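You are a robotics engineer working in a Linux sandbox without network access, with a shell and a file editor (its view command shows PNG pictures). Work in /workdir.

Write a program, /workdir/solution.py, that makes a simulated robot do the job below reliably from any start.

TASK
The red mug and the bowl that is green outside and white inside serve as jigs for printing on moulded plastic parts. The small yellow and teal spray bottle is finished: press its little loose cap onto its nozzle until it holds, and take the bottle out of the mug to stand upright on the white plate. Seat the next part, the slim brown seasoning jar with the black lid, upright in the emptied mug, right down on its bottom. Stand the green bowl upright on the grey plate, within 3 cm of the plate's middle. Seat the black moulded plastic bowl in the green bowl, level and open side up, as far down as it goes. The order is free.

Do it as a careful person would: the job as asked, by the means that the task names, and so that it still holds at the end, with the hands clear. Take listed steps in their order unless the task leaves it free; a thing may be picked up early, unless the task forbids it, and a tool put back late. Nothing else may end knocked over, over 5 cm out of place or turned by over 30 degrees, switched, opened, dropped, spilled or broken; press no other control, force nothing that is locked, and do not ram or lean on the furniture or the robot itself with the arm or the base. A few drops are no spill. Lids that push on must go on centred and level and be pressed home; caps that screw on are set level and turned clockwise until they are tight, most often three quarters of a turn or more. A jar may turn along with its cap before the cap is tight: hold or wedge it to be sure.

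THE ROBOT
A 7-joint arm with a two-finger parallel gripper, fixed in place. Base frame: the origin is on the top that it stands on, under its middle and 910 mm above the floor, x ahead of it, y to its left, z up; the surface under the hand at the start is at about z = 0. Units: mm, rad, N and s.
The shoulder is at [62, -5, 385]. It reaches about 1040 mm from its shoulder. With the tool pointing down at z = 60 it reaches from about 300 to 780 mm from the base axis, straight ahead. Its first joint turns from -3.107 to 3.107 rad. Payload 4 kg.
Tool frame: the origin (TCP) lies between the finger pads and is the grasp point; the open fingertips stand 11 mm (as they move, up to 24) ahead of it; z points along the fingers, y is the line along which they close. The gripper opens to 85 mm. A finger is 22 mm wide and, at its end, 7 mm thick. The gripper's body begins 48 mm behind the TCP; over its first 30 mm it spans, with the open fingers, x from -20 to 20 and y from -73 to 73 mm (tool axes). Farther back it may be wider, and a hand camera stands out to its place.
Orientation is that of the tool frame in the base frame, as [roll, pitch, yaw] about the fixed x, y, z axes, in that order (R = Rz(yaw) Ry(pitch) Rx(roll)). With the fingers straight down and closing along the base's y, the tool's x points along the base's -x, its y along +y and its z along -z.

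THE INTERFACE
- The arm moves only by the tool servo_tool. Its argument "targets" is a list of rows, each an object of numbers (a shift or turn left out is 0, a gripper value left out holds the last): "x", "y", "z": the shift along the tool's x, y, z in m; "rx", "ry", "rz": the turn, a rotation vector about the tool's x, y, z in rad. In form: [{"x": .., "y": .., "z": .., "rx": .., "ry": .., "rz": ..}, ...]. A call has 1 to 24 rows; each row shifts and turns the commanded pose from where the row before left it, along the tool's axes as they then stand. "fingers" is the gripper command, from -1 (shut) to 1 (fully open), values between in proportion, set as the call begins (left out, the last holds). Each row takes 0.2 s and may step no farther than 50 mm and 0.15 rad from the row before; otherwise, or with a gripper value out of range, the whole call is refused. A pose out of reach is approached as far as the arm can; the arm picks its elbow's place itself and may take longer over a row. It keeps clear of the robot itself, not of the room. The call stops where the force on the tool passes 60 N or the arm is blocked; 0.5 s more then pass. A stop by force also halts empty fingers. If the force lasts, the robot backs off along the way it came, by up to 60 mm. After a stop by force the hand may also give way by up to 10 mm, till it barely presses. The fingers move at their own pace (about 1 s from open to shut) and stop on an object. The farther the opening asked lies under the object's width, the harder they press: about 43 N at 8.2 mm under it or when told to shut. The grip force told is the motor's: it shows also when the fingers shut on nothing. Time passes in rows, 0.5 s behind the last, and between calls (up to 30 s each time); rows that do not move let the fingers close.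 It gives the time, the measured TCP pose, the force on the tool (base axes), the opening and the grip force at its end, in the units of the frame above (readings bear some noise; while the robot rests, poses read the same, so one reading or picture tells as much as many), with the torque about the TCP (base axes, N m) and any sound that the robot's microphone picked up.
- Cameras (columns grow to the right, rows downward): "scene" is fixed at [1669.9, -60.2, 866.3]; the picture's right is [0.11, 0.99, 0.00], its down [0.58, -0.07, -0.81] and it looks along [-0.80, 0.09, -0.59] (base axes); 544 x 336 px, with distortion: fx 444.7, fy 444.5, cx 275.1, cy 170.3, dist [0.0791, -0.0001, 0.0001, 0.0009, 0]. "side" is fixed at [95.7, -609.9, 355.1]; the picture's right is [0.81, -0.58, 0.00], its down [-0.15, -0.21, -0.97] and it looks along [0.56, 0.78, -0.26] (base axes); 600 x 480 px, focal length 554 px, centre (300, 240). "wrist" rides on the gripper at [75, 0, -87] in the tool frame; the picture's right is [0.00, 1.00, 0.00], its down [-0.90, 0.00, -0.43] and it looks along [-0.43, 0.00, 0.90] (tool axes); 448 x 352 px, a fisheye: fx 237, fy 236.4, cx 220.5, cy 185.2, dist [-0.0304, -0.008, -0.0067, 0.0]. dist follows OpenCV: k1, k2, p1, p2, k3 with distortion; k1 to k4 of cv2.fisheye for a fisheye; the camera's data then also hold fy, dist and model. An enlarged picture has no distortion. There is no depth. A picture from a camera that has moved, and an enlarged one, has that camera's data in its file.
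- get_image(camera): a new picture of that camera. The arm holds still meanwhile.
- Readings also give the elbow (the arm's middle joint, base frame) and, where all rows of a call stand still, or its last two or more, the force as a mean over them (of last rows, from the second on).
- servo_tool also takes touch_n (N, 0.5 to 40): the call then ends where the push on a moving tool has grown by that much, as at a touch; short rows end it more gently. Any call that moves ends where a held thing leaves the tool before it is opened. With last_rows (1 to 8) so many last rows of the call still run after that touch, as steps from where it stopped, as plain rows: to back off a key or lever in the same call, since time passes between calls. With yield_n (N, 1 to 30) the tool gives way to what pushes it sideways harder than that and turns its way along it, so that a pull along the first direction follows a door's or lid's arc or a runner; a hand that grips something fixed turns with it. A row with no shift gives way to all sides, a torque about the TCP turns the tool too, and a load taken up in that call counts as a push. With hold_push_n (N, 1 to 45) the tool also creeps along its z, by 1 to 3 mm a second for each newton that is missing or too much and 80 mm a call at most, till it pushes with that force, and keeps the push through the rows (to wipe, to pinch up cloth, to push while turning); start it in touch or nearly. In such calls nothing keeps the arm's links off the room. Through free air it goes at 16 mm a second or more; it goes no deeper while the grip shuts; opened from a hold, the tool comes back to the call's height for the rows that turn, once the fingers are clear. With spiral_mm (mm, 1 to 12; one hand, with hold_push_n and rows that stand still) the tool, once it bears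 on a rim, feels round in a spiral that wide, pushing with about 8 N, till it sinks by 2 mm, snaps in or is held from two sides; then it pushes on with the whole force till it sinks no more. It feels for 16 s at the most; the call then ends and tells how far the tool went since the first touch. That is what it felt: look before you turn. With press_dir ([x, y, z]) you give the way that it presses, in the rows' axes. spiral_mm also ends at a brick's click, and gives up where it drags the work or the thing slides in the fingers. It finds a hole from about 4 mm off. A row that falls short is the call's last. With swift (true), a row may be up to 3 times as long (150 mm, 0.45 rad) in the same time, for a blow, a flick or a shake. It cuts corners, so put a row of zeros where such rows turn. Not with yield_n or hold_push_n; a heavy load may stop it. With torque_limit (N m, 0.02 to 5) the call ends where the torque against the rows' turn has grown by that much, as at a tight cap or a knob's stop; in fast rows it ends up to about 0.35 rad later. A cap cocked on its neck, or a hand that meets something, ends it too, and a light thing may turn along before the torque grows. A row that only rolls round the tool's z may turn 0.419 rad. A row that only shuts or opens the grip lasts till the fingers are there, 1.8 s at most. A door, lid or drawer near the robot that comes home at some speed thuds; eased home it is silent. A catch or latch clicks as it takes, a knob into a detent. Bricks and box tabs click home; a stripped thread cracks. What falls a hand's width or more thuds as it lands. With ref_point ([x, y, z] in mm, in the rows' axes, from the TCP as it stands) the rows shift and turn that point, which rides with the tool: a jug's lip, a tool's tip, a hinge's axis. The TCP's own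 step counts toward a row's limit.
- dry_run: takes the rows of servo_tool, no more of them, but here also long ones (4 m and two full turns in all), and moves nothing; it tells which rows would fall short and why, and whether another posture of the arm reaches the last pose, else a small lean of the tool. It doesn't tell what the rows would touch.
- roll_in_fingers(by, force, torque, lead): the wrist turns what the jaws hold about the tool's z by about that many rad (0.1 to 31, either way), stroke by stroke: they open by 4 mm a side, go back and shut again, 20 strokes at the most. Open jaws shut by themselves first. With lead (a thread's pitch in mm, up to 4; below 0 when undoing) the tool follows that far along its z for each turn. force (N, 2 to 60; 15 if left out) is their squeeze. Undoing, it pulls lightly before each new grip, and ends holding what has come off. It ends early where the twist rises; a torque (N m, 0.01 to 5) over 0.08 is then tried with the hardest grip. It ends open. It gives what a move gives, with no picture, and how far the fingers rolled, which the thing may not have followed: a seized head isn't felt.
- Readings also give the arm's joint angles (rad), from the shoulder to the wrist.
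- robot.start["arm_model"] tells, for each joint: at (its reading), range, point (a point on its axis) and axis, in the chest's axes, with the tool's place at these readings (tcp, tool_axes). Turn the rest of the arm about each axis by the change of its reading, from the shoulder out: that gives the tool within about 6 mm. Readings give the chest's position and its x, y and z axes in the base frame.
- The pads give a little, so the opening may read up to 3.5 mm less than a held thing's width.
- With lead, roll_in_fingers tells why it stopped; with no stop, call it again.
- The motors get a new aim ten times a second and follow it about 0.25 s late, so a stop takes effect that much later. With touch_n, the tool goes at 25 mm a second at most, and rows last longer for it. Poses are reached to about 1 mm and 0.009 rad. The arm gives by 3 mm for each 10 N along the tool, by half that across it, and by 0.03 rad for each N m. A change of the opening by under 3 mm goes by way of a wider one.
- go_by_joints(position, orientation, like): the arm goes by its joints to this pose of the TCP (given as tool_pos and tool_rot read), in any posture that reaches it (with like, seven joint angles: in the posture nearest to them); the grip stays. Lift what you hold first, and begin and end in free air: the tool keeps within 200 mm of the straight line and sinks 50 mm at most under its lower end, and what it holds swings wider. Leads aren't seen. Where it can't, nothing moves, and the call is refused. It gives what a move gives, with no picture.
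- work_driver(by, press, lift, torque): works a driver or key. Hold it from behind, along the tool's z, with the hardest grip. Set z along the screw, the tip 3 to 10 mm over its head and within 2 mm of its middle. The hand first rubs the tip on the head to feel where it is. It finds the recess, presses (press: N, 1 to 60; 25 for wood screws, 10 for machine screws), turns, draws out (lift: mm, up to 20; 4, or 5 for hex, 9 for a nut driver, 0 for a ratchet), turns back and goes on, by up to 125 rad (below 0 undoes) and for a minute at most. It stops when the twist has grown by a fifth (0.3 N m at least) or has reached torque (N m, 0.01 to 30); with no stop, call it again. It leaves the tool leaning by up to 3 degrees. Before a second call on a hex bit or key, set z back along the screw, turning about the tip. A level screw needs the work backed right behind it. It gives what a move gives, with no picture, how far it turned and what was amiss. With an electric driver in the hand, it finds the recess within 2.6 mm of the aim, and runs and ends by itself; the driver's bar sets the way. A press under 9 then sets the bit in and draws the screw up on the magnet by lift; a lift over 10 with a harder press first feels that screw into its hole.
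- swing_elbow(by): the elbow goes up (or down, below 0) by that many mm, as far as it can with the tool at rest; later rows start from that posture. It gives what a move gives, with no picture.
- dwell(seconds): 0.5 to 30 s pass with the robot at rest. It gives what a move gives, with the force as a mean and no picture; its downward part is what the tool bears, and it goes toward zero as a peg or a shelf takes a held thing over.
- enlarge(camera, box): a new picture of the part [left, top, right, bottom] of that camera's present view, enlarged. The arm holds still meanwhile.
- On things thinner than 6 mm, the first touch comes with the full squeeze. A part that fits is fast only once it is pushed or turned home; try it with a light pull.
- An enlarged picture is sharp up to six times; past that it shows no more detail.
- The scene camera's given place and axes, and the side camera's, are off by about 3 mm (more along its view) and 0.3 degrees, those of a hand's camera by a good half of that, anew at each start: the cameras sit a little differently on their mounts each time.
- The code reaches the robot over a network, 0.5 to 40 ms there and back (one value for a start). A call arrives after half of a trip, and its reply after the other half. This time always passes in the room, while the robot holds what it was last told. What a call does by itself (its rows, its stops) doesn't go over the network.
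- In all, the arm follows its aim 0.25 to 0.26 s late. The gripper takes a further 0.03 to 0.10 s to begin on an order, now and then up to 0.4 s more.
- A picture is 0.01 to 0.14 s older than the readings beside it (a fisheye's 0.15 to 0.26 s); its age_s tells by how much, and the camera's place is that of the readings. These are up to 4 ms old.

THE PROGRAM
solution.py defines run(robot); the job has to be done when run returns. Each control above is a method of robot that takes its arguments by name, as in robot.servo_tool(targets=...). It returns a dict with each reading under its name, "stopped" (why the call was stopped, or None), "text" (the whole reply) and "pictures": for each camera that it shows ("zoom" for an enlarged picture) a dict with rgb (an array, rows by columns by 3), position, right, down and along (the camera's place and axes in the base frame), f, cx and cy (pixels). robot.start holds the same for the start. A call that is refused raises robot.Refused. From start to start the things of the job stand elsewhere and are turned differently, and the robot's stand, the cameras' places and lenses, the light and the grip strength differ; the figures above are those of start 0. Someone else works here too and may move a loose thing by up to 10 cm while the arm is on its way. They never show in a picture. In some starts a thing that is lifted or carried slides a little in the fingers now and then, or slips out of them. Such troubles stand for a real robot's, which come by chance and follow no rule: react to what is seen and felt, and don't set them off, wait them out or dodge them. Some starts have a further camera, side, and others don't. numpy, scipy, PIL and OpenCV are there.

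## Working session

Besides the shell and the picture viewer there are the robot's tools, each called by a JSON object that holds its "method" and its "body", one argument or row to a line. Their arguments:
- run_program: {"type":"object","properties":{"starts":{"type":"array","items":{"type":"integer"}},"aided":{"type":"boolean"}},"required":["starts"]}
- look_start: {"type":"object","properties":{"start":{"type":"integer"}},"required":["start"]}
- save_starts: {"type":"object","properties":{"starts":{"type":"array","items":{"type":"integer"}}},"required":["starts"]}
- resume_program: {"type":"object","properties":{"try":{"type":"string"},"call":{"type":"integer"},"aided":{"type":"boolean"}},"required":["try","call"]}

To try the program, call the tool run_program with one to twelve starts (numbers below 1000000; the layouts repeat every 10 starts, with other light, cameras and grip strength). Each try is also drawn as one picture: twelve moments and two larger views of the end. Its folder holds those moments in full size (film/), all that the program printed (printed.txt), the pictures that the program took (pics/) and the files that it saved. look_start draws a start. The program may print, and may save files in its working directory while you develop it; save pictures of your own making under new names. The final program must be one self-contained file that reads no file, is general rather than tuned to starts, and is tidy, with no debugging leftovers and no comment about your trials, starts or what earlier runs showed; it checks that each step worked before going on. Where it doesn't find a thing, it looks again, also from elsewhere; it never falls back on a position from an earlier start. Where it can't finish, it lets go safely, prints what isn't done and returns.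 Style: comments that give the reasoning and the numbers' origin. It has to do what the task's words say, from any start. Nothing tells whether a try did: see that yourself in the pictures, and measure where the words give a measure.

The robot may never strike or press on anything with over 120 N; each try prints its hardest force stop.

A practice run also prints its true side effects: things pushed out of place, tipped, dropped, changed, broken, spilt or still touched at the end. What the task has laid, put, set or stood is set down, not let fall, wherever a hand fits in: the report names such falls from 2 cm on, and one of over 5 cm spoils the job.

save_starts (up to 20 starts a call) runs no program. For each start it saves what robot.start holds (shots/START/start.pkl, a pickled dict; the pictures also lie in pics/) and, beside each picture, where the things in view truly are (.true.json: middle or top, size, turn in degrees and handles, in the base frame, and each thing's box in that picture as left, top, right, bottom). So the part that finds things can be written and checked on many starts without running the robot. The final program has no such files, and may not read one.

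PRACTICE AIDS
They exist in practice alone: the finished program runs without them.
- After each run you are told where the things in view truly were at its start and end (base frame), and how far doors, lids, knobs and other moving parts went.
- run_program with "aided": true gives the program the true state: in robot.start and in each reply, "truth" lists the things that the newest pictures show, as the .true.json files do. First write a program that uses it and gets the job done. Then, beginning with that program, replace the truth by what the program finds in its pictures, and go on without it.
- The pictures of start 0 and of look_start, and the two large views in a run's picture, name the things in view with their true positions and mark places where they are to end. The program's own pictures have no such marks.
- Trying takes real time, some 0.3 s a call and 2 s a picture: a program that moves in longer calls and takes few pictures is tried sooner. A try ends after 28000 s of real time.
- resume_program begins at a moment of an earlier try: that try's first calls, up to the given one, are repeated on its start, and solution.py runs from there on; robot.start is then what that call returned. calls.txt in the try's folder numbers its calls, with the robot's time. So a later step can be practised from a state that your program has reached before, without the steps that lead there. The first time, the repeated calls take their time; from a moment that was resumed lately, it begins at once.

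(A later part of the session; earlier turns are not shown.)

```bash
cd /workdir && sed -n 420,560p dev/job.py; echo ------; cat dev/debug.py; echo ------; cat dev/rec.py; echo -----; cat dev/t1.py dev/t3.py dev/t4.py dev/data.py dev/mont.py
```

```text
    def let_go(self, grip):
        """Opens in two stages, so that the thing is free before the fingers go fast, and backs off."""
        arm = self.arm
        arm.fingers(min(arm.opening + 8, grip.opening))
        arm.fingers(grip.opening)
        self.held = None
        arm.move(arm.place - STAND_OFF * arm.axes[:, 2])

    def upright_at(self, foot, axes):
        """The tool's pose, near these axes, that stands the held thing upright with its foot there."""
        axis = axes @ self.held.axis
        hinge = np.cross(axis, UP)
        axes = turn(hinge * angle_between(axis, UP) / (np.linalg.norm(hinge) + 1e-12)) @ axes
        return foot - axes @ self.held.foot, axes

    def plan_setting(self, goal):
        """The easiest turn of the hand, about the vertical, for standing the held thing at its goal."""
        obstacles, opening = self.obstacles(goal), GRIPS[goal.kind].opening
        poses = [self.upright_at(goal.foot, turn(angle * UP) @ self.arm.axes)
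                 for angle in np.radians(np.arange(0, 360, 10))]
        costs = [awkwardness(place, axes, opening, obstacles, self.swing) for place, axes in poses]
        if min(costs) > 100:
            raise Trouble("no room for the hand where the %s is to go" % goal.kind)
        return poses[int(np.argmin(costs))][1]

    def bring_over(self, holder, gap):
        """Brings the held thing upright over its holder, that gap above its top. Both are measured
        there, last thing, since one may have slid and the other may have been moved."""
        arm, kind = self.arm, self.held.kind
        # A wide thing hides its holder, which is therefore measured from one side first.
        aside = min(2.4 * self.held.shape.radius, 130.) if self.held.shape.radius > 25 else 0.
        for _ in range(4):
            axes = self.plan_setting(self.seat(kind, holder))
            lift = self.things[holder].shape.height + gap
            place, axes = self.upright_at(self.things[holder].at(lift), axes)
            if aside:
                spots = [place - back * heading(bearing_of(axes[:, 0])) + 20 * UP for back in np.linspace(aside, 0, 6)]
                self.travel(next((spot for spot in spots if spare_reach(spot, axes) > 5), place), axes)
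                views = arm.look(self.things[holder])
                self.notice_changes(views, holder)
                self.measure_held(views)
                if self.locate(holder, views) > 20:
                    continue
            self.travel(*self.upright_at(self.things[holder].at(lift), axes))
            above = arm.look(self.things[holder], self.carried())
            self.measure_held(above)
            if not aside:
                if self.locate(holder, above) < 8:
                    return
            else:
                body = self.recognise(holder, above)
                if body and np.linalg.norm(body.foot - self.things[holder].foot) < 7:
                    return
        raise Trouble("the %s does not stay in one place" % holder)

    def set_down(self, foot, entry):
        """Lowers the held thing from entry mm above its place until it stands, and lets go there."""
        arm, kind = self.arm, self.held.kind
        arm.move(*self.upright_at(foot + entry * UP, arm.axes), within=.8)
        blocked = entry > 12 and arm.lower(entry - 10, 4, 5.)
        # The place is known to a few mm in height; the last of the way is felt.
        if not blocked and not arm.lower(24, 4, 1.5):
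            raise Trouble("the %s meets no ground" % kind)
        body = self.carried()
        if body.foot[2] > foot[2] + 9:
            arm.move(arm.place + (entry + foot[2] - body.foot[2]) * UP)
            return False
        self.things[kind] = self.rested(body)
        self.let_go(GRIPS[kind])
        return True

    # -- The steps --

    def transfer(self, kind, holder):
        """Takes a thing and seats it in the middle of its holder."""
        self.pick(kind, holder)
        for _ in range(3):
            self.bring_over(holder, 18.)
            if self.set_down(self.seat(kind, holder).foot, self.things[holder].shape.height + 10 - SEATS[kind][holder]):
                self.locate(kind, self.arm.look())
                return
        raise Trouble("the %s does not go down into the %s" % (kind, holder))

    def feel_onto_nozzle(self):
        """Lowers the held cap over the nozzle, where it has about 1 mm of play. If its edge lands on
        the nozzle, the places a millimetre round are tried."""
        arm = self.arm
        tip = self.things["bottle"].at(SHAPES["bottle"].height)
        for offset in [np.zeros(3)] + [1.1 * heading(angle) for angle in np.radians([0, 180, 60, 240, 120, 300])]:
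            arm.move(*self.upright_at(tip + offset + 4 * UP, arm.axes), within=.3)
            arm.lower(18, 3, 1.)
            if self.carried().foot[2] < tip[2] - 3.5:
                return True
            arm.move(arm.place + 4 * UP)
        return False

    def cap_bottle(self):
        """Presses the cap onto the nozzle, and tries it with a light pull."""
        arm = self.arm
        self.pick("cap", "bottle")
        for push in (20, 28, 36):
            # From 35 mm above, the camera sees the whole nozzle past the cap.
            self.bring_over("bottle", 35.)
            unloaded = arm.borne()
            if not self.feel_onto_nozzle():
                continue
            arm.lower(20, push, 1.)
            # A cap that holds takes the bottle (2 N) up with it.
            arm.move(arm.place + 6 * UP)
            if arm.borne() - unloaded > 1.:
                arm.lower(14, 4, 1.)
                self.let_go(GRIPS["cap"])
                self.bottle = "capped bottle"
                self.things[self.bottle] = Body(self.bottle, self.things.pop("bottle").foot)
                return
        raise Trouble("the cap does not hold on the nozzle")

    def run(self):
        self.arm.unfold()
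        self.survey(["white plate", "grey plate", "green bowl", "black bowl", "bottle", "mug", "jar", "cap"])
        self.cap_bottle()
        self.transfer(self.bottle, "white plate")
        self.transfer("green bowl", "grey plate")
        self.transfer("black bowl", "green bowl")
        self.transfer("jar", "mug")
        self.survey([self.bottle])


def run(robot):
    Job(robot).run()
------


# ---- development harness (not part of the final program) ----
import builtins, pickle, time, traceback, functools
np.set_printoptions(precision=1, suppress=True, linewidth=220)
_TN = {'cap': 'lid', 'bottle': 'throat spray bottle', 'capped bottle': 'throat spray bottle', 'jar': 'seasoning jar', 'mug': 'mug', 'green bowl': 'cereal bowl', 'black bowl': 'black plastic bowl', 'white plate': 'small serving plate', 'grey plate': 'side plate'}
_T = {}; _D = [0]; _N = [0]; _J = [None]; _REC = []
def _log(*x):
    with open(globals().get('_LOG', 'log.txt'), 'a') as f: builtins.print('%3d ' % _N[0] + '  ' * _D[0] + ' '.join(str(i) for i in x), file=f)
def _true(kind):
    t = _T.get(_TN[kind])
    if not t: return None
    c = np.array(t['centre'], float); y = np.radians(t['yaw'])
    if kind == 'mug': c -= 18.5 * heading(y)
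    return c, t['size'][2] / 2, t['tilt']
def _desc(b):
    if not isinstance(b, Body): return repr(np.round(b, 2) if isinstance(b, (float, np.ndarray)) else b)
    s = '<%s %s tilt %.1f sc %.2f' % (b.kind, b.foot, np.degrees(b.tilt), b.score); t = _true(b.kind)
    if t: s += ' ERR %s ttilt %s' % (b.at(t[1]) - t[0], t[2])
    return s + '>'
class _Robot:
    def __init__(s, r): s.r = r; s.start = r.start; s.Refused = r.Refused; s.take('start', {}, r.start)
    def take(s, name, kw, rep):
        _REC.append((name, kw, {k: ({c: {a: b for a, b in p.items() if a != 'rgb'} for c, p in v.items()} if k == 'pictures' else v) for k, v in rep.items()}))
        t = rep.get('truth')
        if t is not None:
            for x in (t.get('things', t) if isinstance(t, dict) else t):
                if x['name'] == 'lid' and x['centre'][1] > 480: continue
                o = _T.get(x['name']); j = _J[0]; h = j and j.held and _TN[j.held.kind]
                if o and x['name'] in _TN.values() and x['name'] != h and 'flip' not in x['name'] and not (x['name'] == 'lid' and h == _TN['bottle']) and np.linalg.norm(np.subtract(o['centre'], x['centre'])) > 3.5:
                    _log('!!! MOVED', x['name'], o['centre'], x['centre'], x.get('tilt'))
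                _T[x['name']] = x
    def __getattr__(s, name):
        def call(**kw):
            rep = getattr(s.r, name)(**kw); _N[0] += 1; s.take(name, kw, rep)
            if name == 'servo_tool' or name == 'dwell' and kw['seconds'] > .6:
                heard = [l for l in rep['text'].split('\n') if l.startswith('heard')]
                _log('.', name[:5], len(kw.get('targets', [])), {k: round(v, 2) for k, v in kw.items() if k != 'targets'} or '', np.array(rep['tool_pos']), 'F', rep['ft_force'], 'T', rep['torque'], 'w', rep['gripper_width'], (rep['stopped'] or '')[:60], heard or '')
            return rep
        return call
def _wrap(cls, name, after=None):
    fn = getattr(cls, name)
    @functools.wraps(fn)
    def w(self, *a, **k):
        args = [_desc(x) for x in a if not (isinstance(x, list) and x and isinstance(x[0], View)) and not (isinstance(x, np.ndarray) and x.ndim == 2) and not isinstance(x, (Grip, tuple))]
        if after is None: _log(name, *args)
        _D[0] += 1
        try: r = fn(self, *a, **k)
        except Exception as e:
            _D[0] -= 1; _log(name, 'RAISES', repr(e)); raise
        _D[0] -= 1
        if after is not None: _log(name, *args, '->', after(self, r, *a))
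        elif r is not None: _log(name, '->', _desc(r))
        return r
    setattr(cls, name, w)
for _n in ('survey', 'approach', 'pick', 'bring_over', 'set_down', 'transfer', 'feel_onto_nozzle', 'cap_bottle', 'recover', 'faults', 'put_back'):
    if hasattr(Job, _n): _wrap(Job, _n)
for _n in ('recognise', 'search', 'inspect'):
    if hasattr(Job, _n): _wrap(Job, _n, lambda s, r, *a: _desc(r))
_wrap(Job, 'measure_held', lambda s, r, *a: '%s inhand %s axis %s' % (_desc(s.carried()), s.held.foot, np.degrees(s.held.axis[:2])))
_wrap(Job, 'plan_grip', lambda s, r, *a: str(r))
def run(robot):
    _T.clear(); _REC.clear(); _N[0] = 0; _D[0] = 0; t = time.process_time()
    job = _J[0] = Job(_Robot(robot))
    try: job.run()
    except Exception: _log(traceback.format_exc()); builtins.print('EXC', traceback.format_exc()[-300:])
    _log('END cpu %.0f' % (time.process_time() - t), [(k, _true(k)) for k in _TN if _true(k)])
    if '_LOG' not in globals(): pickle.dump(_REC, open('rec.pkl', 'wb'))
------
from prog import *
import pickle,glob,os,sys
from mont import mont
np.set_printoptions(precision=1,suppress=True,linewidth=200)
TN={'cap':'lid','bottle':'throat spray bottle','capped bottle':'throat spray bottle','jar':'seasoning jar','mug':'mug','green bowl':'cereal bowl','black bowl':'black plastic bowl','white plate':'small serving plate','grey plate':'side plate'}
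class Rec:
    def __init__(s,d):
        s.d=d if '/' in d else glob.glob('/workdir/runs/*'+d)[-1]; s.r=pickle.load(open(s.d+'/rec.pkl','rb'))
    def hand(s,n):
        while 'tool_pos' not in s.r[n][2]: n-=1
        r=s.r[n][2]; return np.array(r['tool_pos']),Rotation.from_euler('xyz',r['tool_rot']).as_matrix(),r['gripper_width']
    def pic(s,n):
        (c,p),=s.r[n][2]['pictures'].items(); p=dict(p); p['rgb']=cv2.imread(sorted(f for f in glob.glob(s.d+'/pics/*.png') if '/000_' not in f)[s.pics().index(n)])[...,::-1].copy(); return p
    def view(s,n):
        return View(s.pic(n),s.hand(n),s.view(n-1) if s.r[n][0]=='enlarge' else None)
    def pics(s): return [n for n,r in enumerate(s.r) if r[0] in('get_image','enlarge')]
    def truth(s,n):
        T={}
        for r in s.r[:n+1]:
            t=r[2].get('truth') or []
            for x in (t.get('things',t) if isinstance(t,dict) else t):
                if not(x['name']=='lid' and x['centre'][1]>480): T[x['name']]=x
        return T
    def true(s,n,k):
        t=s.truth(n)[TN[k]]; c=np.array(t['centre'],float)-UP*t['size'][2]/2
        if k=='mug': c-=18.5*heading(np.radians(t['yaw']))
        b=Body(k,c); b.ttilt=t['tilt']; return b
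def draw(v,bodies,others=(),s=2,gamma=.7,crop=True):
    im=cv2.resize((255*(v.camera['rgb'][...,::-1]/255)**gamma).astype(np.uint8),None,fx=s,fy=s,interpolation=cv2.INTER_CUBIC); P=[]
    for b,c in zip(bodies,[(255,0,255),(0,255,0),(0,128,255),(255,128,0)]*3):
        for p in visible_outline(v,b,[o for o in others if o.kind!=b.kind])[1]:
            cv2.circle(im,tuple(np.round(((p+.5)*s-.5)*8).astype(int)),10,c,-1,cv2.LINE_AA,3); P.append(p*s)
    if crop and P:
        x0,y0=np.maximum(np.min(P,0).astype(int)-50,0); x1,y1=np.max(P,0).astype(int)+50; im=im[y0:y1,x0:x1]
    return im
-----
from data import *
import time
for d in sorted(glob.glob('../runs/007*')):
    vs=[load(f) for f in sorted(glob.glob(d+'/0[12]_survey.pkl'))]; B=true(vs[0]); B.update(true(vs[1])); t=time.time(); out=[]
    for k in TN:
        c=candidates(vs,k,7 if k=='bottle' else 0,(600,100),480,[])
        ok=[b for b in c if np.linalg.norm(b.foot-B[k].foot)<10]; bad=[b for b in c if np.linalg.norm(b.foot-B[k].foot)>=10]
        out.append('%s %s/%.2f'%(k[:5],'%.2f e%.0f'%(ok[0].score,np.linalg.norm(ok[0].foot-B[k].foot)) if ok else 'MISS',bad[0].score if bad else 0))
    print(d[-2:],' | '.join(out),'%.1fs'%(time.time()-t))
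from data import *
import sys
np.set_printoptions(precision=1,suppress=True,linewidth=200)
cases=[('cap_near','cap'),('cap_z','cap'),('nozzle_z','bottle'),('capped','capped bottle'),('bottle_z','capped bottle'),('jar_far','jar'),('jar_near','jar'),('jar_z','jar'),('17_mug','mug'),('18_mug','mug'),('11_white','white plate'),('green_far','green bowl'),('green_z','green bowl'),('green_near','green bowl'),('23_grey','grey plate'),('green_set','green bowl'),('green_set_z','green bowl'),('black_far','black bowl'),('black_z','black bowl'),('black_near','black bowl'),('28_green','green bowl')]
for name,kind in cases:
    E=[];Sc=[]
    for d in sorted(glob.glob('../runs/007*')):
        fs=glob.glob(d+'/*%s.pkl'%name)
        if not fs: continue
        f=sorted(fs)[-1]
        v=load(f,load(d+'/02_survey.pkl')); B=true(v)
        b=[o for o in B.values() if o.kind==kind]
        if not b: continue
        b=b[0]; oth=[o for o in B.values() if o is not b]
        r=fit([v],b.moved((2,-2,0)),oth,FLAT,reach=6)
        E.append(((r.foot-b.foot)@v.hand[1])[:2]); Sc.append(r.score)
    E=np.array(E); print('%-12s'%name,'x',E[:,0],'y',E[:,1],'mean',E.mean(0),'score %.2f %.2f'%(min(Sc),np.median(Sc)))
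from prog import *
import json,glob,time
from data import TN
np.set_printoptions(precision=2,suppress=True)
class R: start=dict(tool_pos=[0,0,0],tool_rot=[0,0,0],gripper_width=85)
for s in range(10):
    T={}
    for f in glob.glob('../shots/%d/pics/*.true.json'%s):
        j=json.load(open(f)); j=j.get('things',j) if isinstance(j,dict) else j
        for t in j:
            if not(t['name']=='lid' and t['centre'][1]>480): T[t['name']]=t
    J=Job(R)
    for k,n in TN.items():
        if n in T: J.things[k]=Body(k,T[n]['centre'][:2]+[7*(k=='bottle')])
    J.things['mug']=Body('mug',J.things['bottle'].foot*[1,1,0]); J.things['cap']=Body('cap',J.things['mug'].foot+[-10,120,0])
    out=[]; t=time.time()
    for k,h in (('cap','bottle'),('bottle','white plate'),('green bowl','grey plate'),('black bowl','green bowl'),('jar','mug')):
        b=J.things[k]; g=J.seat(k,h); o,side,p=J.plan_grip(b,g,None); c1,a1=J.best_grip(b,side,p); c2,a2=J.best_grip(g,side,p)
        out.append('%s s%d p%.1f %d/%d c%.0f/%.0f'%(k[:5],side,p,np.degrees(a1),np.degrees(a2),c1,c2)); J.things[k]=g
        if k=='cap': del J.things[k]
    print(s,' | '.join(out),'%.1fs'%(time.time()-t))
from vision import *
import pickle,glob,os
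TN={'cap':'lid','bottle':'throat spray bottle','jar':'seasoning jar','mug':'mug','green bowl':'cereal bowl','black bowl':'black plastic bowl','white plate':'small serving plate','grey plate':'side plate'}
def load(f,whole=None):
    p=pickle.load(open(f,'rb')); v=View(p,(p['tool_p'],p['tool_R'],p['w']),whole); v.name=f; return v
def true(v):
    T=v.camera['truth']; B={}
    for k,n in TN.items():
        if n not in T: continue
        t=T[n]; c=np.array(t['centre'],float); c[2]=round(c[2]-t['size'][2]/2-.01); y=np.radians(t['yaw'])
        if k=='mug': c-=18.5*heading(y)
        B[k]=Body(k,c); B[k].ttilt=t['tilt']
    if 'cap' in B and np.linalg.norm(B['cap'].foot-B['bottle'].at(143))<9:
        b=Body('capped bottle',B['bottle'].foot); b.ttilt=B['cap'].ttilt; B['bottle']=b; del B['cap']
    return B
def draw(v,bodies,others=(),s=1):
    im=cv2.resize(v.camera['rgb'][...,::-1].copy(),None,fx=s,fy=s,interpolation=cv2.INTER_CUBIC)
    for b in bodies:
        for p in visible_outline(v,b,[o for o in others if o.kind!=b.kind])[1]: cv2.circle(im,tuple(np.round(((p+.5)*s-.5)*8).astype(int)),8,(255,0,255),-1,cv2.LINE_AA,3)
    return im
import sys,pickle,cv2,numpy as np,os
def load(f):
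    if f.endswith('.pkl'): return pickle.load(open(f,'rb'))['rgb'][...,::-1].copy()
    return cv2.imread(f)
def mont(ims,out,cols=3,size=448,labels=None):
    o=[]
    for i,im in enumerate(ims):
        s=size/max(im.shape[:2]); im=cv2.resize(im,None,fx=s,fy=s,interpolation=cv2.INTER_AREA if s<1 else cv2.INTER_CUBIC)
        if labels: cv2.putText(im,labels[i],(3,14),0,0.45,(0,255,255),1)
        o.append(im)
    H=max(i.shape[0] for i in o); W=max(i.shape[1] for i in o)
    o=[np.pad(i,((0,H-i.shape[0]),(0,W-i.shape[1]),(0,0))) for i in o]
    while len(o)%cols: o.append(o[0]*0)
    cv2.imwrite(out,np.vstack([np.hstack(o[i:i+cols]) for i in range(0,len(o),cols)]))
if __name__=='__main__':
    fs=sys.argv[4:]
    mont([load(f) for f in fs],sys.argv[1],int(sys.argv[2]),int(sys.argv[3]),[os.path.basename(f)[:-4] for f in fs])
```

```bash
cd /workdir && ls runs | tail -40; cat runs/010_start51/log.txt | cut -c1-220 | head -220
```

```text
002_start10
003_start10
004_start10
005_start0
005_start2
006_start2
007_start20
007_start21
007_start23
007_start24
007_start25
007_start26
007_start27
007_start28
008_start24
009_start1041
009_start31
009_start32
009_start33
009_start34
009_start35
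009_start36
009_start37
009_start38
009_start39
009_start40
009_start5042
010_start50
010_start51
010_start52
010_start53
010_start56
010_start58
  0 !!! MOVED spinach leaf [340.0, 313.0, 8.0] [278.0, 246.0, 9.0] 6
  1 survey ['white plate', 'grey plate', 'green bowl', 'black bowl', 'bottle', 'mug', 'jar', 'cap']
  2   . servo 6  [699.1  99.9 300.5] F [-1.3, -0.5, 0.5] T [0.02, 0.01, 0.02] w 85.2  
  5   !!! MOVED spinach leaf [278.0, 246.0, 9.0] [340.0, 313.0, 8.0] 3
  5   . servo 6  [522.5  81.4 329.1] F [0.5, -0.1, 0.0] T [0.01, 0.0, 0.02] w 85.2  
  6   !!! MOVED spinach leaf [340.0, 313.0, 8.0] [278.0, 246.0, 9.0] 6
  6   !!! MOVED spinach leaf [278.0, 246.0, 9.0] [340.0, 313.0, 8.0] 3
  7   !!! MOVED spinach leaf [340.0, 313.0, 8.0] [278.0, 246.0, 9.0] 6
  7   !!! MOVED spinach leaf [278.0, 246.0, 9.0] [340.0, 313.0, 8.0] 3
  7   search 'white plate' np.float64(460.0) -> <white plate [498.5  -8.2   0. ] tilt 0.0 sc 0.97 ERR [-0.5  2.8 -0.5] ttilt 0>
  7   search 'grey plate' np.float64(460.0) -> <grey plate [839.4  12.    0. ] tilt 0.0 sc 0.93 ERR [-0.6  2.   0. ] ttilt 0>
  7   search 'green bowl' np.float64(460.0) -> <green bowl [849.8 201.3   0. ] tilt 0.0 sc 0.94 ERR [-0.2  1.3  0. ] ttilt 0>
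  7   search 'black bowl' np.float64(460.0) -> <black bowl [711.7 309.8   0. ] tilt 0.0 sc 0.89 ERR [-0.3  2.8 -0.5] ttilt 0>
  7   search 'bottle' np.float64(460.0) -> None
  7   search 'mug' np.float64(460.0) -> <mug [679.4 -18.    0. ] tilt 0.0 sc 0.74 ERR [-0.6  1.5 -0.5] ttilt 0>
  7   search 'jar' np.float64(460.0) -> <jar [527.1 201.    0. ] tilt 0.0 sc 0.62 ERR [-0.9  1.   0. ] ttilt 0>
  7   search 'cap' np.float64(460.0) -> <cap [669.5 101.7   0. ] tilt 0.0 sc 0.91 ERR [-0.5  1.7  0. ] ttilt 0>
  8   . servo 7  [ 656.3 -111.8  301.1] F [0.0, -0.3, -0.2] T [-0.03, -0.02, 0.02] w 85.2  
 11   . servo 10  [624.2 209.3 298.9] F [0.0, -0.5, 0.4] T [0.02, 0.01, -0.02] w 85.2  
 14   !!! MOVED spinach leaf [340.0, 313.0, 8.0] [278.0, 246.0, 9.0] 6
 14   . servo 9  [418.9 -19.5 329.7] F [0.6, 0.3, 0.1] T [-0.03, 0.0, 0.0] w 85.2  
 16   search 'bottle' np.float64(460.0) -> <bottle [678.7 -17.8   7. ] tilt 0.0 sc 0.66 ERR [-1.3  2.2  0. ] ttilt 0>
 16 cap_bottle
 16   pick 'cap' 'bottle'
 16     plan_grip <cap [669.5 101.7   0. ] tilt 0.0 sc 0.91 ERR [-0.5  1.7  0. ] ttilt 0> <cap [678.7 -17.8 150. ] tilt 0.0 sc 0.00 ERR [   8.7 -117.8  150. ] ttilt 0> None -> (array([ 1. , -0.2,  0. ]), 1, 0.0)
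 16     approach 'cap'
 17       !!! MOVED egg [762.0, 478.0, 35.0] [731.0, 441.0, 33.0] 1
 17       !!! MOVED egg [731.0, 441.0, 33.0] [762.0, 478.0, 35.0] 1
 17       !!! MOVED spinach leaf [278.0, 246.0, 9.0] [340.0, 313.0, 8.0] 3
 17       . servo 13  [670.6 103.5 214.8] F [0.6, -0.2, 0.4] T [-0.02, 0.01, -0.01] w 85.2  
 18       !!! MOVED egg [762.0, 478.0, 35.0] [731.0, 441.0, 33.0] 1
 18       !!! MOVED egg [731.0, 441.0, 33.0] [762.0, 478.0, 35.0] 1
 18       . servo 1 {'fingers': 0.18} [670.6 103.5 214.8] F [-0.3, 0.5, -0.2] T [0.03, 0.01, -0.01] w 50.6  
 19       !!! MOVED egg [762.0, 478.0, 35.0] [731.0, 441.0, 33.0] 1
 19       !!! MOVED egg [731.0, 441.0, 33.0] [762.0, 478.0, 35.0] 1
 20       !!! MOVED spinach leaf [340.0, 313.0, 8.0] [1058.0, 267.0, 63.0] 3
 20       recognise 'grey plate' -> <grey plate [836.8   8.2   0. ] tilt 0.0 sc 0.93 ERR [-3.2 -1.8  0. ] ttilt 0>
 20       recognise 'jar' -> <jar [524. 199.   0.] tilt 0.0 sc 0.68 ERR [-4. -1.  0.] ttilt 0>
 20       recognise 'cap' -> <cap [667.2  98.7   0. ] tilt 0.0 sc 0.80 ERR [-2.8 -1.3  0. ] ttilt 0>
 21       !!! MOVED spinach leaf [1058.0, 267.0, 63.0] [340.0, 313.0, 8.0] 3
 21       !!! MOVED spinach leaf [340.0, 313.0, 8.0] [278.0, 246.0, 9.0] 6
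 21       . servo 4  [666.2  95.9  93.6] F [-0.6, 0.5, 0.1] T [-0.01, 0.02, 0.02] w 50.6  
 22       !!! MOVED spinach leaf [278.0, 246.0, 9.0] [340.0, 313.0, 8.0] 3
 22       !!! MOVED spinach leaf [340.0, 313.0, 8.0] [278.0, 246.0, 9.0] 6
 23       !!! MOVED spinach leaf [278.0, 246.0, 9.0] [340.0, 313.0, 8.0] 3
 23       !!! MOVED spinach leaf [340.0, 313.0, 8.0] [278.0, 246.0, 9.0] 6
 24       !!! MOVED spinach leaf [278.0, 246.0, 9.0] [340.0, 313.0, 8.0] 3
 24       !!! MOVED spinach leaf [340.0, 313.0, 8.0] [278.0, 246.0, 9.0] 6
 24       recognise 'cap' -> <cap [668.   98.7   0. ] tilt 0.0 sc 0.85 ERR [-2.  -1.3  0. ] ttilt 0>
 25       !!! MOVED spinach leaf [278.0, 246.0, 9.0] [340.0, 313.0, 8.0] 3
 25       !!! MOVED spinach leaf [340.0, 313.0, 8.0] [278.0, 246.0, 9.0] 6
 25       . servo 1  [667.8  99.   92.5] F [0.2, 0.2, 0.0] T [0.01, 0.01, 0.0] w 50.6  
 26       !!! MOVED spinach leaf [278.0, 246.0, 9.0] [340.0, 313.0, 8.0] 3
 26       !!! MOVED spinach leaf [340.0, 313.0, 8.0] [278.0, 246.0, 9.0] 6
 26       . servo 12 {'touch_n': 6} [668.8 100.8  32. ] F [-0.4, -0.2, 0.1] T [-0.02, 0.01, -0.02] w 50.6  
 27       !!! MOVED spinach leaf [278.0, 246.0, 9.0] [340.0, 313.0, 8.0] 3
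 27       !!! MOVED spinach leaf [340.0, 313.0, 8.0] [278.0, 246.0, 9.0] 6
 28       !!! MOVED spinach leaf [278.0, 246.0, 9.0] [340.0, 313.0, 8.0] 3
 28       !!! MOVED spinach leaf [340.0, 313.0, 8.0] [278.0, 246.0, 9.0] 6
 28       recognise 'cap' -> <cap [668.2  99.2   0. ] tilt 0.0 sc 0.31 ERR [-1.8 -0.8  0. ] ttilt 0>
 29       !!! MOVED spinach leaf [278.0, 246.0, 9.0] [340.0, 313.0, 8.0] 3
 29       !!! MOVED spinach leaf [340.0, 313.0, 8.0] [278.0, 246.0, 9.0] 6
 29       . servo 1  [668.2  98.1  33.5] F [-0.4, 0.2, 0.3] T [-0.03, -0.01, -0.02] w 50.6  
 29     approach -> True
 30     !!! MOVED spinach leaf [278.0, 246.0, 9.0] [340.0, 313.0, 8.0] 3
 30     !!! MOVED spinach leaf [340.0, 313.0, 8.0] [278.0, 246.0, 9.0] 6
 30     . servo 1 {'fingers': -1.0} [668.2  98.2  33.5] F [-1.1, 0.5, -0.7] T [-0.02, 0.0, -0.04] w 23.9  
 30   bring_over 'bottle' np.float64(35.0)
 31     !!! MOVED spinach leaf [278.0, 246.0, 9.0] [340.0, 313.0, 8.0] 3
 31     !!! MOVED spinach leaf [340.0, 313.0, 8.0] [1058.0, 267.0, 63.0] 3
 31     . servo 5  [667.9  98.6 206.9] F [-0.2, 0.3, -0.1] T [-0.03, 0.01, 0.0] w 23.9  
 32     . servo 13  [678.4 -18.6 227.9] F [0.5, -0.4, 0.9] T [0.02, -0.02, 0.03] w 23.9  
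 35     measure_held -> <cap [679.3 -17.2 193.9] tilt 0.5 sc 0.00 ERR [-1.6  0.9 -1.1] ttilt 0> inhand [ 0.6 -1.1 34.4] axis [ 0.3 -0.5]
 35     recognise 'bottle' -> <bottle [678.7 -18.8   7. ] tilt 0.0 sc 0.82 ERR [-1.3  1.2  0. ] ttilt 0>
 36   . dwell 0 {'seconds': 1.0} [678.6 -18.4 228.3] F [0.0, -0.3, -0.1] T [0.01, 0.03, -0.04] w 23.9  
 36   feel_onto_nozzle
 37     . servo 1  [677.1 -20.6 197.5] F [0.4, 1.2, 0.2] T [-0.01, 0.0, 0.0] w 23.9  
 38     . servo 1  [677.8 -20.  197.1] F [-0.1, 0.1, 0.2] T [-0.01, 0.0, 0.01] w 23.9  
 39     . servo 1  [677.8 -20.  197.2] F [-0.4, 0.3, 0.0] T [-0.01, 0.0, -0.03] w 23.9  
 40     . servo 1  [677.8 -20.  197.2] F [0.9, 0.0, -0.1] T [0.02, -0.01, 0.01] w 23.9  
 41     . servo 1  [677.9 -21.2 197.1] F [-0.5, 0.0, 0.6] T [0.0, 0.02, 0.01] w 23.9  
 42     . servo 1  [679.  -19.7 198.3] F [1.3, 0.6, -0.5] T [0.03, -0.02, -0.01] w 23.9  
 43     . servo 1  [677.7 -20.2 196.9] F [0.8, 0.3, -0.1] T [-0.01, -0.02, 0.01] w 23.9  
 44     . servo 19 {'touch_n': 3} [678.2 -19.6 185.4] F [0.0, -0.2, 0.7] T [-0.01, -0.02, 0.0] w 23.9 stopped in row 17: the force on the tool changed by as much  
 44   feel_onto_nozzle -> True
 45   . servo 21 {'touch_n': 20} [679.2 -18.9 184.3] F [0.3, -0.4, 1.0] T [-0.02, 0.09, -0.02] w 23.9 stopped in row 17: the force on the tool changed by as much  ['heard: snap']
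 46   !!! MOVED throat spray bottle [680.0, -19.0, 83.0] [678.0, -19.0, 88.0] 1
 46   . servo 1  [677.6 -19.2 188.7] F [-1.1, -0.1, -1.0] T [0.0, 0.02, 0.03] w 23.9  
 47   . dwell 0 {'seconds': 1.0} [678.1 -19.  189.2] F [-0.3, 0.1, -1.7] T [0.03, -0.01, -0.02] w 23.9  
 48   !!! MOVED throat spray bottle [679.0, -19.0, 88.0] [679.0, -19.0, 83.0] 1
 48   . servo 15 {'touch_n': 4} [678.1 -19.2 184.1] F [0.2, -0.5, 0.5] T [-0.02, 0.04, 0.02] w 23.9 stopped in row 11: the force on the tool changed by as much  
 49   . servo 1 {'fingers': -0.25} [677.  -19.5 184.2] F [0.6, 0.3, 0.1] T [0.03, 0.0, 0.0] w 32.1  
 50   . servo 1 {'fingers': 0.18} [677.  -19.5 184.2] F [0.0, -0.5, -0.2] T [0.01, 0.01, 0.01] w 49.9  
 51   . servo 2  [677.  -20.  244.5] F [0.5, 0.7, -1.8] T [-0.03, -0.01, 0.0] w 49.9  
 51 transfer 'capped bottle' 'white plate'
 51   pick 'capped bottle' 'white plate'
 51     plan_grip <capped bottle [678.7 -18.8   7. ] tilt 0.0 sc 0.00 ERR [0.7 0.2 0. ] ttilt 0> <capped bottle [498.5  -8.2   6. ] tilt 0.0 sc 0.00 ERR [-179.5   10.8   -1. ] ttilt 0> None -> (array([-0., -1.,  0.]), 1,
 51     approach 'capped bottle'
 52       . servo 1  [678.8 -18.6 221.3] F [0.7, -0.3, 0.5] T [0.0, 0.05, 0.01] w 49.9  
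 53       . servo 1 {'fingers': 0.36} [678.5 -18.6 220.9] F [0.1, 0.5, -0.1] T [0.0, 0.0, -0.01] w 57.9  
 55       recognise 'mug' -> <mug [678.8 -18.3   0. ] tilt 0.0 sc 0.83 ERR [-1.2  1.2 -0.5] ttilt 0>
 55       recognise 'capped bottle' -> <capped bottle [677.  -16.9   7. ] tilt 0.0 sc 0.75 ERR [-1.   2.1  0. ] ttilt 0>
 56       . servo 1  [676.9 -17.3 219.1] F [1.1, 0.3, -0.7] T [0.01, -0.02, 0.01] w 57.9  
 59       recognise 'capped bottle' -> <capped bottle [676.3 -17.2   7. ] tilt 0.0 sc 0.78 ERR [-1.7  1.8  0. ] ttilt 0>
 60       . servo 1  [677.  -17.3 219.1] F [0.2, 0.2, 0.1] T [0.0, 0.0, 0.01] w 57.9  
 61       . servo 12 {'touch_n': 6} [675.6 -17.6 160.1] F [0.6, -0.3, 0.5] T [0.04, 0.03, 0.02] w 57.9  
 63       recognise 'capped bottle' -> <capped bottle [676.8 -17.2   7. ] tilt 0.0 sc 0.78 ERR [-1.2  1.8  0. ] ttilt 0>
 64       . servo 1  [675.4 -16.7 160.3] F [-0.2, 1.3, -0.2] T [0.01, -0.03, 0.02] w 57.9  
 65       . servo 1  [676.7 -17.4 159. ] F [-0.1, 0.3, 0.5] T [-0.01, -0.02, 0.02] w 57.9  
 66       . servo 1  [675.7 -16.4 161.3] F [0.4, 0.0, 0.0] T [-0.02, 0.04, 0.05] w 57.9  
 67       . servo 1  [676.1 -17.7 159.8] F [0.0, -0.4, -0.1] T [-0.03, 0.01, -0.02] w 57.9  
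 67     approach -> True
 68     . servo 1 {'fingers': -1.0} [676.6 -17.7 159.9] F [0.5, -0.6, 0.0] T [0.03, -0.03, 0.01] w 30.6  
 68   bring_over 'white plate' np.float64(18.0)
 69     . servo 3  [677.2 -18.6 262.2] F [-0.4, 0.9, -1.7] T [0.02, 0.02, 0.01] w 30.6  
 70     !!! MOVED spinach leaf [1058.0, 267.0, 63.0] [278.0, 246.0, 9.0] 6
 70     !!! MOVED spinach leaf [278.0, 246.0, 9.0] [340.0, 313.0, 8.0] 3
 70     . servo 6  [499.9  -6.9 263.2] F [-0.9, 0.3, -0.7] T [0.02, 0.06, 0.02] w 30.6  
 71     !!! MOVED spinach leaf [340.0, 313.0, 8.0] [278.0, 246.0, 9.0] 6
 71     !!! MOVED spinach leaf [278.0, 246.0, 9.0] [340.0, 313.0, 8.0] 3
 71     . servo 2  [496.9  -8.2 195.6] F [-0.2, 0.6, -2.5] T [0.0, -0.04, 0.01] w 30.6  
 72     !!! MOVED spinach leaf [340.0, 313.0, 8.0] [278.0, 246.0, 9.0] 6
 72     !!! MOVED spinach leaf [278.0, 246.0, 9.0] [340.0, 313.0, 8.0] 3
 73     !!! MOVED spinach leaf [340.0, 313.0, 8.0] [278.0, 246.0, 9.0] 6
 73     !!! MOVED spinach leaf [278.0, 246.0, 9.0] [340.0, 313.0, 8.0] 3
 73     measure_held -> <capped bottle [497.1  -7.4  41.1] tilt 0.4 sc 0.00 ERR [-2.   2.2 -0.9] ttilt 0> inhand [ -0.   -1.  153.7] axis [ 0.1 -0.3]
 73     recognise 'white plate' -> <white plate [497.5  -8.7   0. ] tilt 0.0 sc 0.97 ERR [-1.5  2.3 -0.5] ttilt 0>
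 73   set_down array([497.5,  -8.7,   6. ]) np.float64(28.6)
 74     !!! MOVED spinach leaf [340.0, 313.0, 8.0] [278.0, 246.0, 9.0] 6
 74     !!! MOVED spinach leaf [278.0, 246.0, 9.0] [340.0, 313.0, 8.0] 3
 74     . servo 1  [498.2 -11.3 188.8] F [-0.6, 0.3, -1.9] T [0.01, 0.02, 0.0] w 30.6  
 75     !!! MOVED spinach leaf [340.0, 313.0, 8.0] [278.0, 246.0, 9.0] 6
 75     !!! MOVED spinach leaf [278.0, 246.0, 9.0] [340.0, 313.0, 8.0] 3
 75     . servo 1  [497.  -10.5 188.3] F [0.7, -0.4, -1.5] T [0.03, 0.04, 0.02] w 30.6  
 76     !!! MOVED spinach leaf [340.0, 313.0, 8.0] [278.0, 246.0, 9.0] 6
 76     !!! MOVED spinach leaf [278.0, 246.0, 9.0] [340.0, 313.0, 8.0] 3
 76     . servo 4 {'touch_n': 4} [497.6 -10.6 170.2] F [-0.2, 0.2, -1.6] T [0.0, -0.01, -0.02] w 30.6  
 77     !!! MOVED spinach leaf [340.0, 313.0, 8.0] [278.0, 246.0, 9.0] 6
 77     !!! MOVED spinach leaf [278.0, 246.0, 9.0] [340.0, 313.0, 8.0] 3
 77     . servo 17 {'touch_n': 4} [498.5 -11.  159.2] F [0.6, 0.9, -2.3] T [-0.02, -0.02, 0.02] w 30.6 stopped in row 11: the force on the tool changed by as much  
 78     !!! MOVED spinach leaf [340.0, 313.0, 8.0] [278.0, 246.0, 9.0] 6
 78     !!! MOVED spinach leaf [278.0, 246.0, 9.0] [340.0, 313.0, 8.0] 3
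 78     . servo 1 {'fingers': -0.09} [498.6 -11.1 159.3] F [-0.8, 0.3, -0.5] T [-0.01, 0.0, 0.0] w 38.6  
 79     !!! MOVED spinach leaf [340.0, 313.0, 8.0] [278.0, 246.0, 9.0] 6
 79     !!! MOVED spinach leaf [278.0, 246.0, 9.0] [340.0, 313.0, 8.0] 3
 79     . servo 1 {'fingers': 0.36} [498.6 -11.1 159.3] F [-0.6, 0.0, -0.2] T [0.03, 0.02, -0.03] w 58.2  
 80     !!! MOVED spinach leaf [340.0, 313.0, 8.0] [278.0, 246.0, 9.0] 6
 80     !!! MOVED spinach leaf [278.0, 246.0, 9.0] [340.0, 313.0, 8.0] 3
 80     . servo 2  [498.1 -12.2 219.8] F [0.0, 0.1, 0.3] T [-0.02, -0.01, 0.01] w 58.2  
 80   set_down -> True
 81   !!! MOVED spinach leaf [340.0, 313.0, 8.0] [278.0, 246.0, 9.0] 6
 81   !!! MOVED spinach leaf [278.0, 246.0, 9.0] [340.0, 313.0, 8.0] 3
 82   !!! MOVED spinach leaf [340.0, 313.0, 8.0] [278.0, 246.0, 9.0] 6
 82   !!! MOVED spinach leaf [278.0, 246.0, 9.0] [340.0, 313.0, 8.0] 3
 82   recognise 'capped bottle' -> <capped bottle [498.8  -9.2   6. ] tilt 0.0 sc 0.76 ERR [-1.2  1.8  0. ] ttilt 0>
 82 transfer 'green bowl' 'grey plate'
 82   pick 'green bowl' 'grey plate'
 82     plan_grip <green bowl [849.8 201.3   0. ] tilt 0.0 sc 0.94 ERR [-0.2  1.3  0. ] ttilt 0> <green bowl [839.4  12.    6. ] tilt 0.0 sc 0.00 ERR [ -10.6 -188.     6. ] ttilt 0> None -> (array([-1. , -0.2,  0. ]), -1
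 82     approach 'green bowl'
 83       !!! MOVED spinach leaf [340.0, 313.0, 8.0] [1058.0, 267.0, 63.0] 3
 83       !!! MOVED spinach leaf [1058.0, 267.0, 63.0] [1065.0, 268.0, 65.0] 5
 83       !!! MOVED spinach leaf [1065.0, 268.0, 65.0] [1053.0, 307.0, 63.0] 4
 83       . servo 17  [758.8 185.6 219.1] F [-0.5, -0.1, 0.5] T [0.04, -0.04, 0.01] w 58.2  
 84       !!! MOVED spinach leaf [1053.0, 307.0, 63.0] [1058.0, 267.0, 63.0] 3
 84       !!! MOVED spinach leaf [1058.0, 267.0, 63.0] [1065.0, 268.0, 65.0] 5
 84       !!! MOVED spinach leaf [1065.0, 268.0, 65.0] [1053.0, 307.0, 63.0] 4
 84       . servo 1  [760.7 185.2 215.1] F [0.0, 0.2, -0.4] T [-0.04, 0.01, -0.02] w 58.2  
 85       !!! MOVED spinach leaf [1053.0, 307.0, 63.0] [1058.0, 267.0, 63.0] 3
 85       !!! MOVED spinach leaf [1058.0, 267.0, 63.0] [1065.0, 268.0, 65.0] 5
 85       !!! MOVED spinach leaf [1065.0, 268.0, 65.0] [1053.0, 307.0, 63.0] 4
 85       . servo 1 {'fingers': -0.15} [760.6 185.3 214.7] F [-0.3, 0.2, 0.8] T [-0.01, 0.02, -0.03] w 36.0  
 86       !!! MOVED spinach leaf [1053.0, 307.0, 63.0] [1058.0, 267.0, 63.0] 3
 86       !!! MOVED spinach leaf [1058.0, 267.0, 63.0] [1065.0, 268.0, 65.0] 5
 86       !!! MOVED spinach leaf [1065.0, 268.0, 65.0] [1053.0, 307.0, 63.0] 4
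 87       !!! MOVED egg [762.0, 478.0, 35.0] [768.0, 410.0, 33.0] 1
 87       !!! MOVED spinach leaf [1053.0, 307.0, 63.0] [1058.0, 267.0, 63.0] 3
 87       !!! MOVED egg [768.0, 410.0, 33.0] [762.0, 478.0, 35.0] 1
 87       !!! MOVED spinach leaf [1058.0, 267.0, 63.0] [1065.0, 268.0, 65.0] 5
 87       recognise 'green bowl' -> <green bowl [848.2 197.2   0. ] tilt 0.0 sc 0.93 ERR [-1.8 -2.8  0. ] ttilt 0>
 88       !!! MOVED egg [762.0, 478.0, 35.0] [768.0, 410.0, 33.0] 1
 88       !!! MOVED egg [768.0, 410.0, 33.0] [762.0, 478.0, 35.0] 1
 88       !!! MOVED spinach leaf [1065.0, 268.0, 65.0] [1058.0, 267.0, 63.0] 3
 88       !!! MOVED egg [762.0, 478.0, 35.0] [829.0, 484.0, 35.0] 1
 88       . servo 3  [755.9 180.9 124.7] F [-0.2, -0.2, 0.5] T [0.01, 0.0, 0.03] w 36.0  
 89       !!! MOVED egg [829.0, 484.0, 35.0] [768.0, 410.0, 33.0] 1
 89       !!! MOVED egg [768.0, 410.0, 33.0] [762.0, 478.0, 35.0] 1
 89       !!! MOVED egg [762.0, 478.0, 35.0] [829.0, 484.0, 35.0] 1
 90       !!! MOVED egg [829.0, 484.0, 35.0] [768.0, 410.0, 33.0] 1
 90       !!! MOVED egg [768.0, 410.0, 33.0] [762.0, 478.0, 35.0] 1
 90       !!! MOVED spinach leaf [1058.0, 267.0, 63.0] [1065.0, 268.0, 65.0] 5
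 91       !!! MOVED egg [762.0, 478.0, 35.0] [768.0, 410.0, 33.0] 1
 91       !!! MOVED egg [768.0, 410.0, 33.0] [762.0, 478.0, 35.0] 1
 91       !!! MOVED spinach leaf [1065.0, 268.0, 65.0] [1058.0, 267.0, 63.0] 3
 91       !!! MOVED spinach leaf [1058.0, 267.0, 63.0] [1065.0, 268.0, 65.0] 5
 91       recognise 'green bowl' -> <green bowl [848.3 196.9   0. ] tilt 0.0 sc 0.53 ERR [-1.7 -3.1  0. ] ttilt 0>
 92       !!! MOVED egg [762.0, 478.0, 35.0] [768.0, 410.0, 33.0] 1
 92       !!! MOVED egg [768.0, 410.0, 33.0] [762.0, 478.0, 35.0] 1
 92       !!! MOVED spinach leaf [1065.0, 268.0, 65.0] [1058.0, 267.0, 63.0] 3
 92       !!! MOVED spinach leaf [1058.0, 267.0, 63.0] [1065.0, 268.0, 65.0] 5
 92       !!! MOVED spinach leaf [1065.0, 268.0, 65.0] [1053.0, 307.0, 63.0] 4
 92       . servo 1  [758.  181.3 123.6] F [0.7, -0.4, -0.4] T [-0.01, -0.01, 0.0] w 36.0  
 93       !!! MOVED egg [762.0, 478.0, 35.0] [768.0, 410.0, 33.0] 1
 93       !!! MOVED spinach leaf [1053.0, 307.0, 63.0] [1058.0, 267.0, 63.0] 3
 93       !!! MOVED egg [768.0, 410.0, 33.0] [762.0, 478.0, 35.0] 1
 93       !!! MOVED spinach leaf [1058.0, 267.0, 63.0] [1065.0, 268.0, 65.0] 5
 93       !!! MOVED spinach leaf [1065.0, 268.0, 65.0] [1059.0, 276.0, 57.0] 9
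 93       . servo 12 {'touch_n': 6} [774.1 184.8  66. ] F [-0.4, -0.3, -0.4] T [-0.01, -0.01, -0.03] w 36.0  
 94       !!! MOVED egg [762.0, 478.0, 35.0] [768.0, 410.0, 33.0] 1
 94       !!! MOVED spinach leaf [1059.0, 276.0, 57.0] [1058.0, 267.0, 63.0] 3
 94       !!! MOVED egg [768.0, 410.0, 33.0] [762.0, 478.0, 35.0] 1
 94       !!! MOVED spinach leaf [1058.0, 267.0, 63.0] [1065.0, 268.0, 65.0] 5
 94       !!! MOVED spinach leaf [1065.0, 268.0, 65.0] [1059.0, 276.0, 57.0] 9
 95       !!! MOVED spinach leaf [1059.0, 276.0, 57.0] [1058.0, 267.0, 63.0] 3
 95       !!! MOVED spinach leaf [1058.0, 267.0, 63.0] [1065.0, 268.0, 65.0] 5
 95       !!! MOVED spinach leaf [1065.0, 268.0, 65.0] [1059.0, 276.0, 57.0] 9
 95       !!! MOVED spinach leaf [1059.0, 276.0, 57.0] [1053.0, 307.0, 63.0] 4
 95       recognise 'green bowl' -> <green bowl [848.5 197.1   0. ] tilt 0.0 sc 0.60 ERR [-1.5 -2.9  0. ] ttilt 0>
 96       !!! MOVED spinach leaf [1053.0, 307.0, 63.0] [1058.0, 267.0, 63.0] 3
 96       !!! MOVED spinach leaf [1058.0, 267.0, 63.0] [1065.0, 268.0, 65.0] 5
 96       !!! MOVED spinach leaf [1065.0, 268.0, 65.0] [1059.0, 276.0, 57.0] 9
```

```bash
cd /workdir && grep -v 'MOVED \(spinach\|egg\)' runs/010_start51/log.txt | awk '$1>=96 && $1<=125' | cut -c1-200
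```

```text
 96       . servo 1  [773.6 183.3  66. ] F [-0.8, 0.4, 0.1] T [-0.01, 0.01, 0.02] w 36.0  
 96     approach -> True
 97     !!! MOVED cereal bowl [850.0, 200.0, 34.0] [847.0, 198.0, 35.0] 1
 97     . servo 1 {'fingers': -1.0} [773.8 183.5  67.3] F [1.2, 0.1, 2.0] T [-0.01, -0.05, 0.02] w 10.5  
 97   bring_over 'grey plate' np.float64(18.0)
 98     . servo 4  [775.6 182.6 175.7] F [-1.1, -0.8, -3.8] T [-0.05, 0.23, -0.02] w 11.1  
 99     . servo 8  [695.3 -39.  178.2] F [0.5, 0.2, -4.1] T [0.17, 0.14, 0.01] w 3.4  
100     !!! MOVED mug [680.0, -38.0, 48.0] [675.0, -31.0, 48.0] 0
100     . servo 2  [697.3 -37.3 126.6] F [0.0, -0.6, -2.8] T [0.1, 0.18, 0.0] w 3.5  
102     measure_held -> <green bowl [750.7 -94.5  51.3] tilt 6.0 sc 0.00 ERR [-0.2 -8.7  2.1] ttilt 4> inhand [-9.  55.7 92.6] axis [ 5.7 14.4]
102     recognise 'grey plate' -> <grey plate [838.4  10.1   0. ] tilt 0.0 sc 0.91 ERR [-1.6  0.1  0. ] ttilt 0>
103     . servo 2  [695.8 -38.3 193.7] F [0.3, -1.0, -2.7] T [0.13, 0.2, 0.03] w 3.5  
104     . servo 4  [782.2  60.8 190.9] F [-0.1, 0.6, -3.1] T [0.1, 0.18, -0.01] w 3.5  
105     . servo 3  [781.2  60.5 114.3] F [0.2, 0.1, -2.8] T [0.14, 0.2, 0.02] w 3.5  
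107     measure_held -> <green bowl [843.6  17.7  30.2] tilt 7.3 sc 0.00 ERR [ 2.6 -4.1 -6.1] ttilt 7> inhand [ -0.6  51.9 100.4] axis [-1.6 16. ]
107     recognise 'grey plate' -> <grey plate [837.4   9.3   0. ] tilt 0.0 sc 0.92 ERR [-2.6 -0.7  0. ] ttilt 0>
107   set_down array([838.4,  10.1,   6. ]) np.float64(24.3)
108     . servo 2  [780.2  61.3 113.2] F [0.9, 0.5, -3.5] T [0.16, 0.19, 0.0] w 3.5  
109     . servo 1  [780.5  63.5 111.8] F [-0.3, -0.5, -3.6] T [0.14, 0.19, -0.04] w 3.5  
110     . servo 1  [780.5  62.6 112.4] F [-0.6, 0.1, -3.1] T [0.17, 0.19, 0.02] w 3.5  
111     . servo 3 {'touch_n': 4} [780.7  61.4  99.1] F [-0.2, 0.4, -3.1] T [0.14, 0.19, 0.01] w 3.5  
112     . servo 17 {'touch_n': 4} [779.9  62.   81.2] F [-1.2, -0.6, 0.0] T [0.03, -0.05, -0.04] w 3.5 stopped in row 15: the force on the tool changed by as much  
113     . servo 1 {'fingers': -0.73} [779.9  61.9  80.9] F [-0.6, 0.1, -0.2] T [0.02, -0.03, -0.01] w 11.8  
114     . servo 1 {'fingers': -0.15} [779.9  61.9  81. ] F [-0.1, -0.6, -0.1] T [-0.02, -0.01, -0.01] w 35.8  
115     . servo 2  [769.6  72.4 137.4] F [-0.8, 0.0, 0.2] T [0.0, -0.01, -0.01] w 35.8  
115   set_down -> True
117   recognise 'green bowl' -> <green bowl [832.9  14.6   6. ] tilt 0.0 sc 0.96 ERR [-2.1 -0.4  0. ] ttilt 0>
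117 transfer 'black bowl' 'green bowl'
117   pick 'black bowl' 'green bowl'
117     plan_grip <black bowl [711.7 309.8   0. ] tilt 0.0 sc 0.89 ERR [-0.3  2.8 -0.5] ttilt 0> <black bowl [832.9  14.6  34.5] tilt 0.0 sc 0.00 ERR [ 120.9 -292.4   34. ] ttilt 0> None -> (array([-1
117     approach 'black bowl'
118       . servo 3  [768.2  71.5 215.3] F [-0.1, 0.2, -0.3] T [0.06, -0.01, 0.03] w 35.8  
119       . servo 8  [615.5 294.6 215.6] F [-0.1, 0.0, 0.1] T [-0.03, -0.02, -0.01] w 35.8  
120       . servo 1 {'fingers': -0.29} [615.7 294.  215.4] F [0.3, 0.2, -0.4] T [-0.03, 0.0, -0.02] w 30.1  
122       recognise 'black bowl' -> <black bowl [710.5 304.9   0. ] tilt 0.0 sc 0.81 ERR [-1.5 -2.1 -0.5] ttilt 0>
123       . servo 3  [616.8 288.7 125.6] F [-0.4, 0.6, 0.2] T [0.03, 0.0, 0.0] w 30.1  
```

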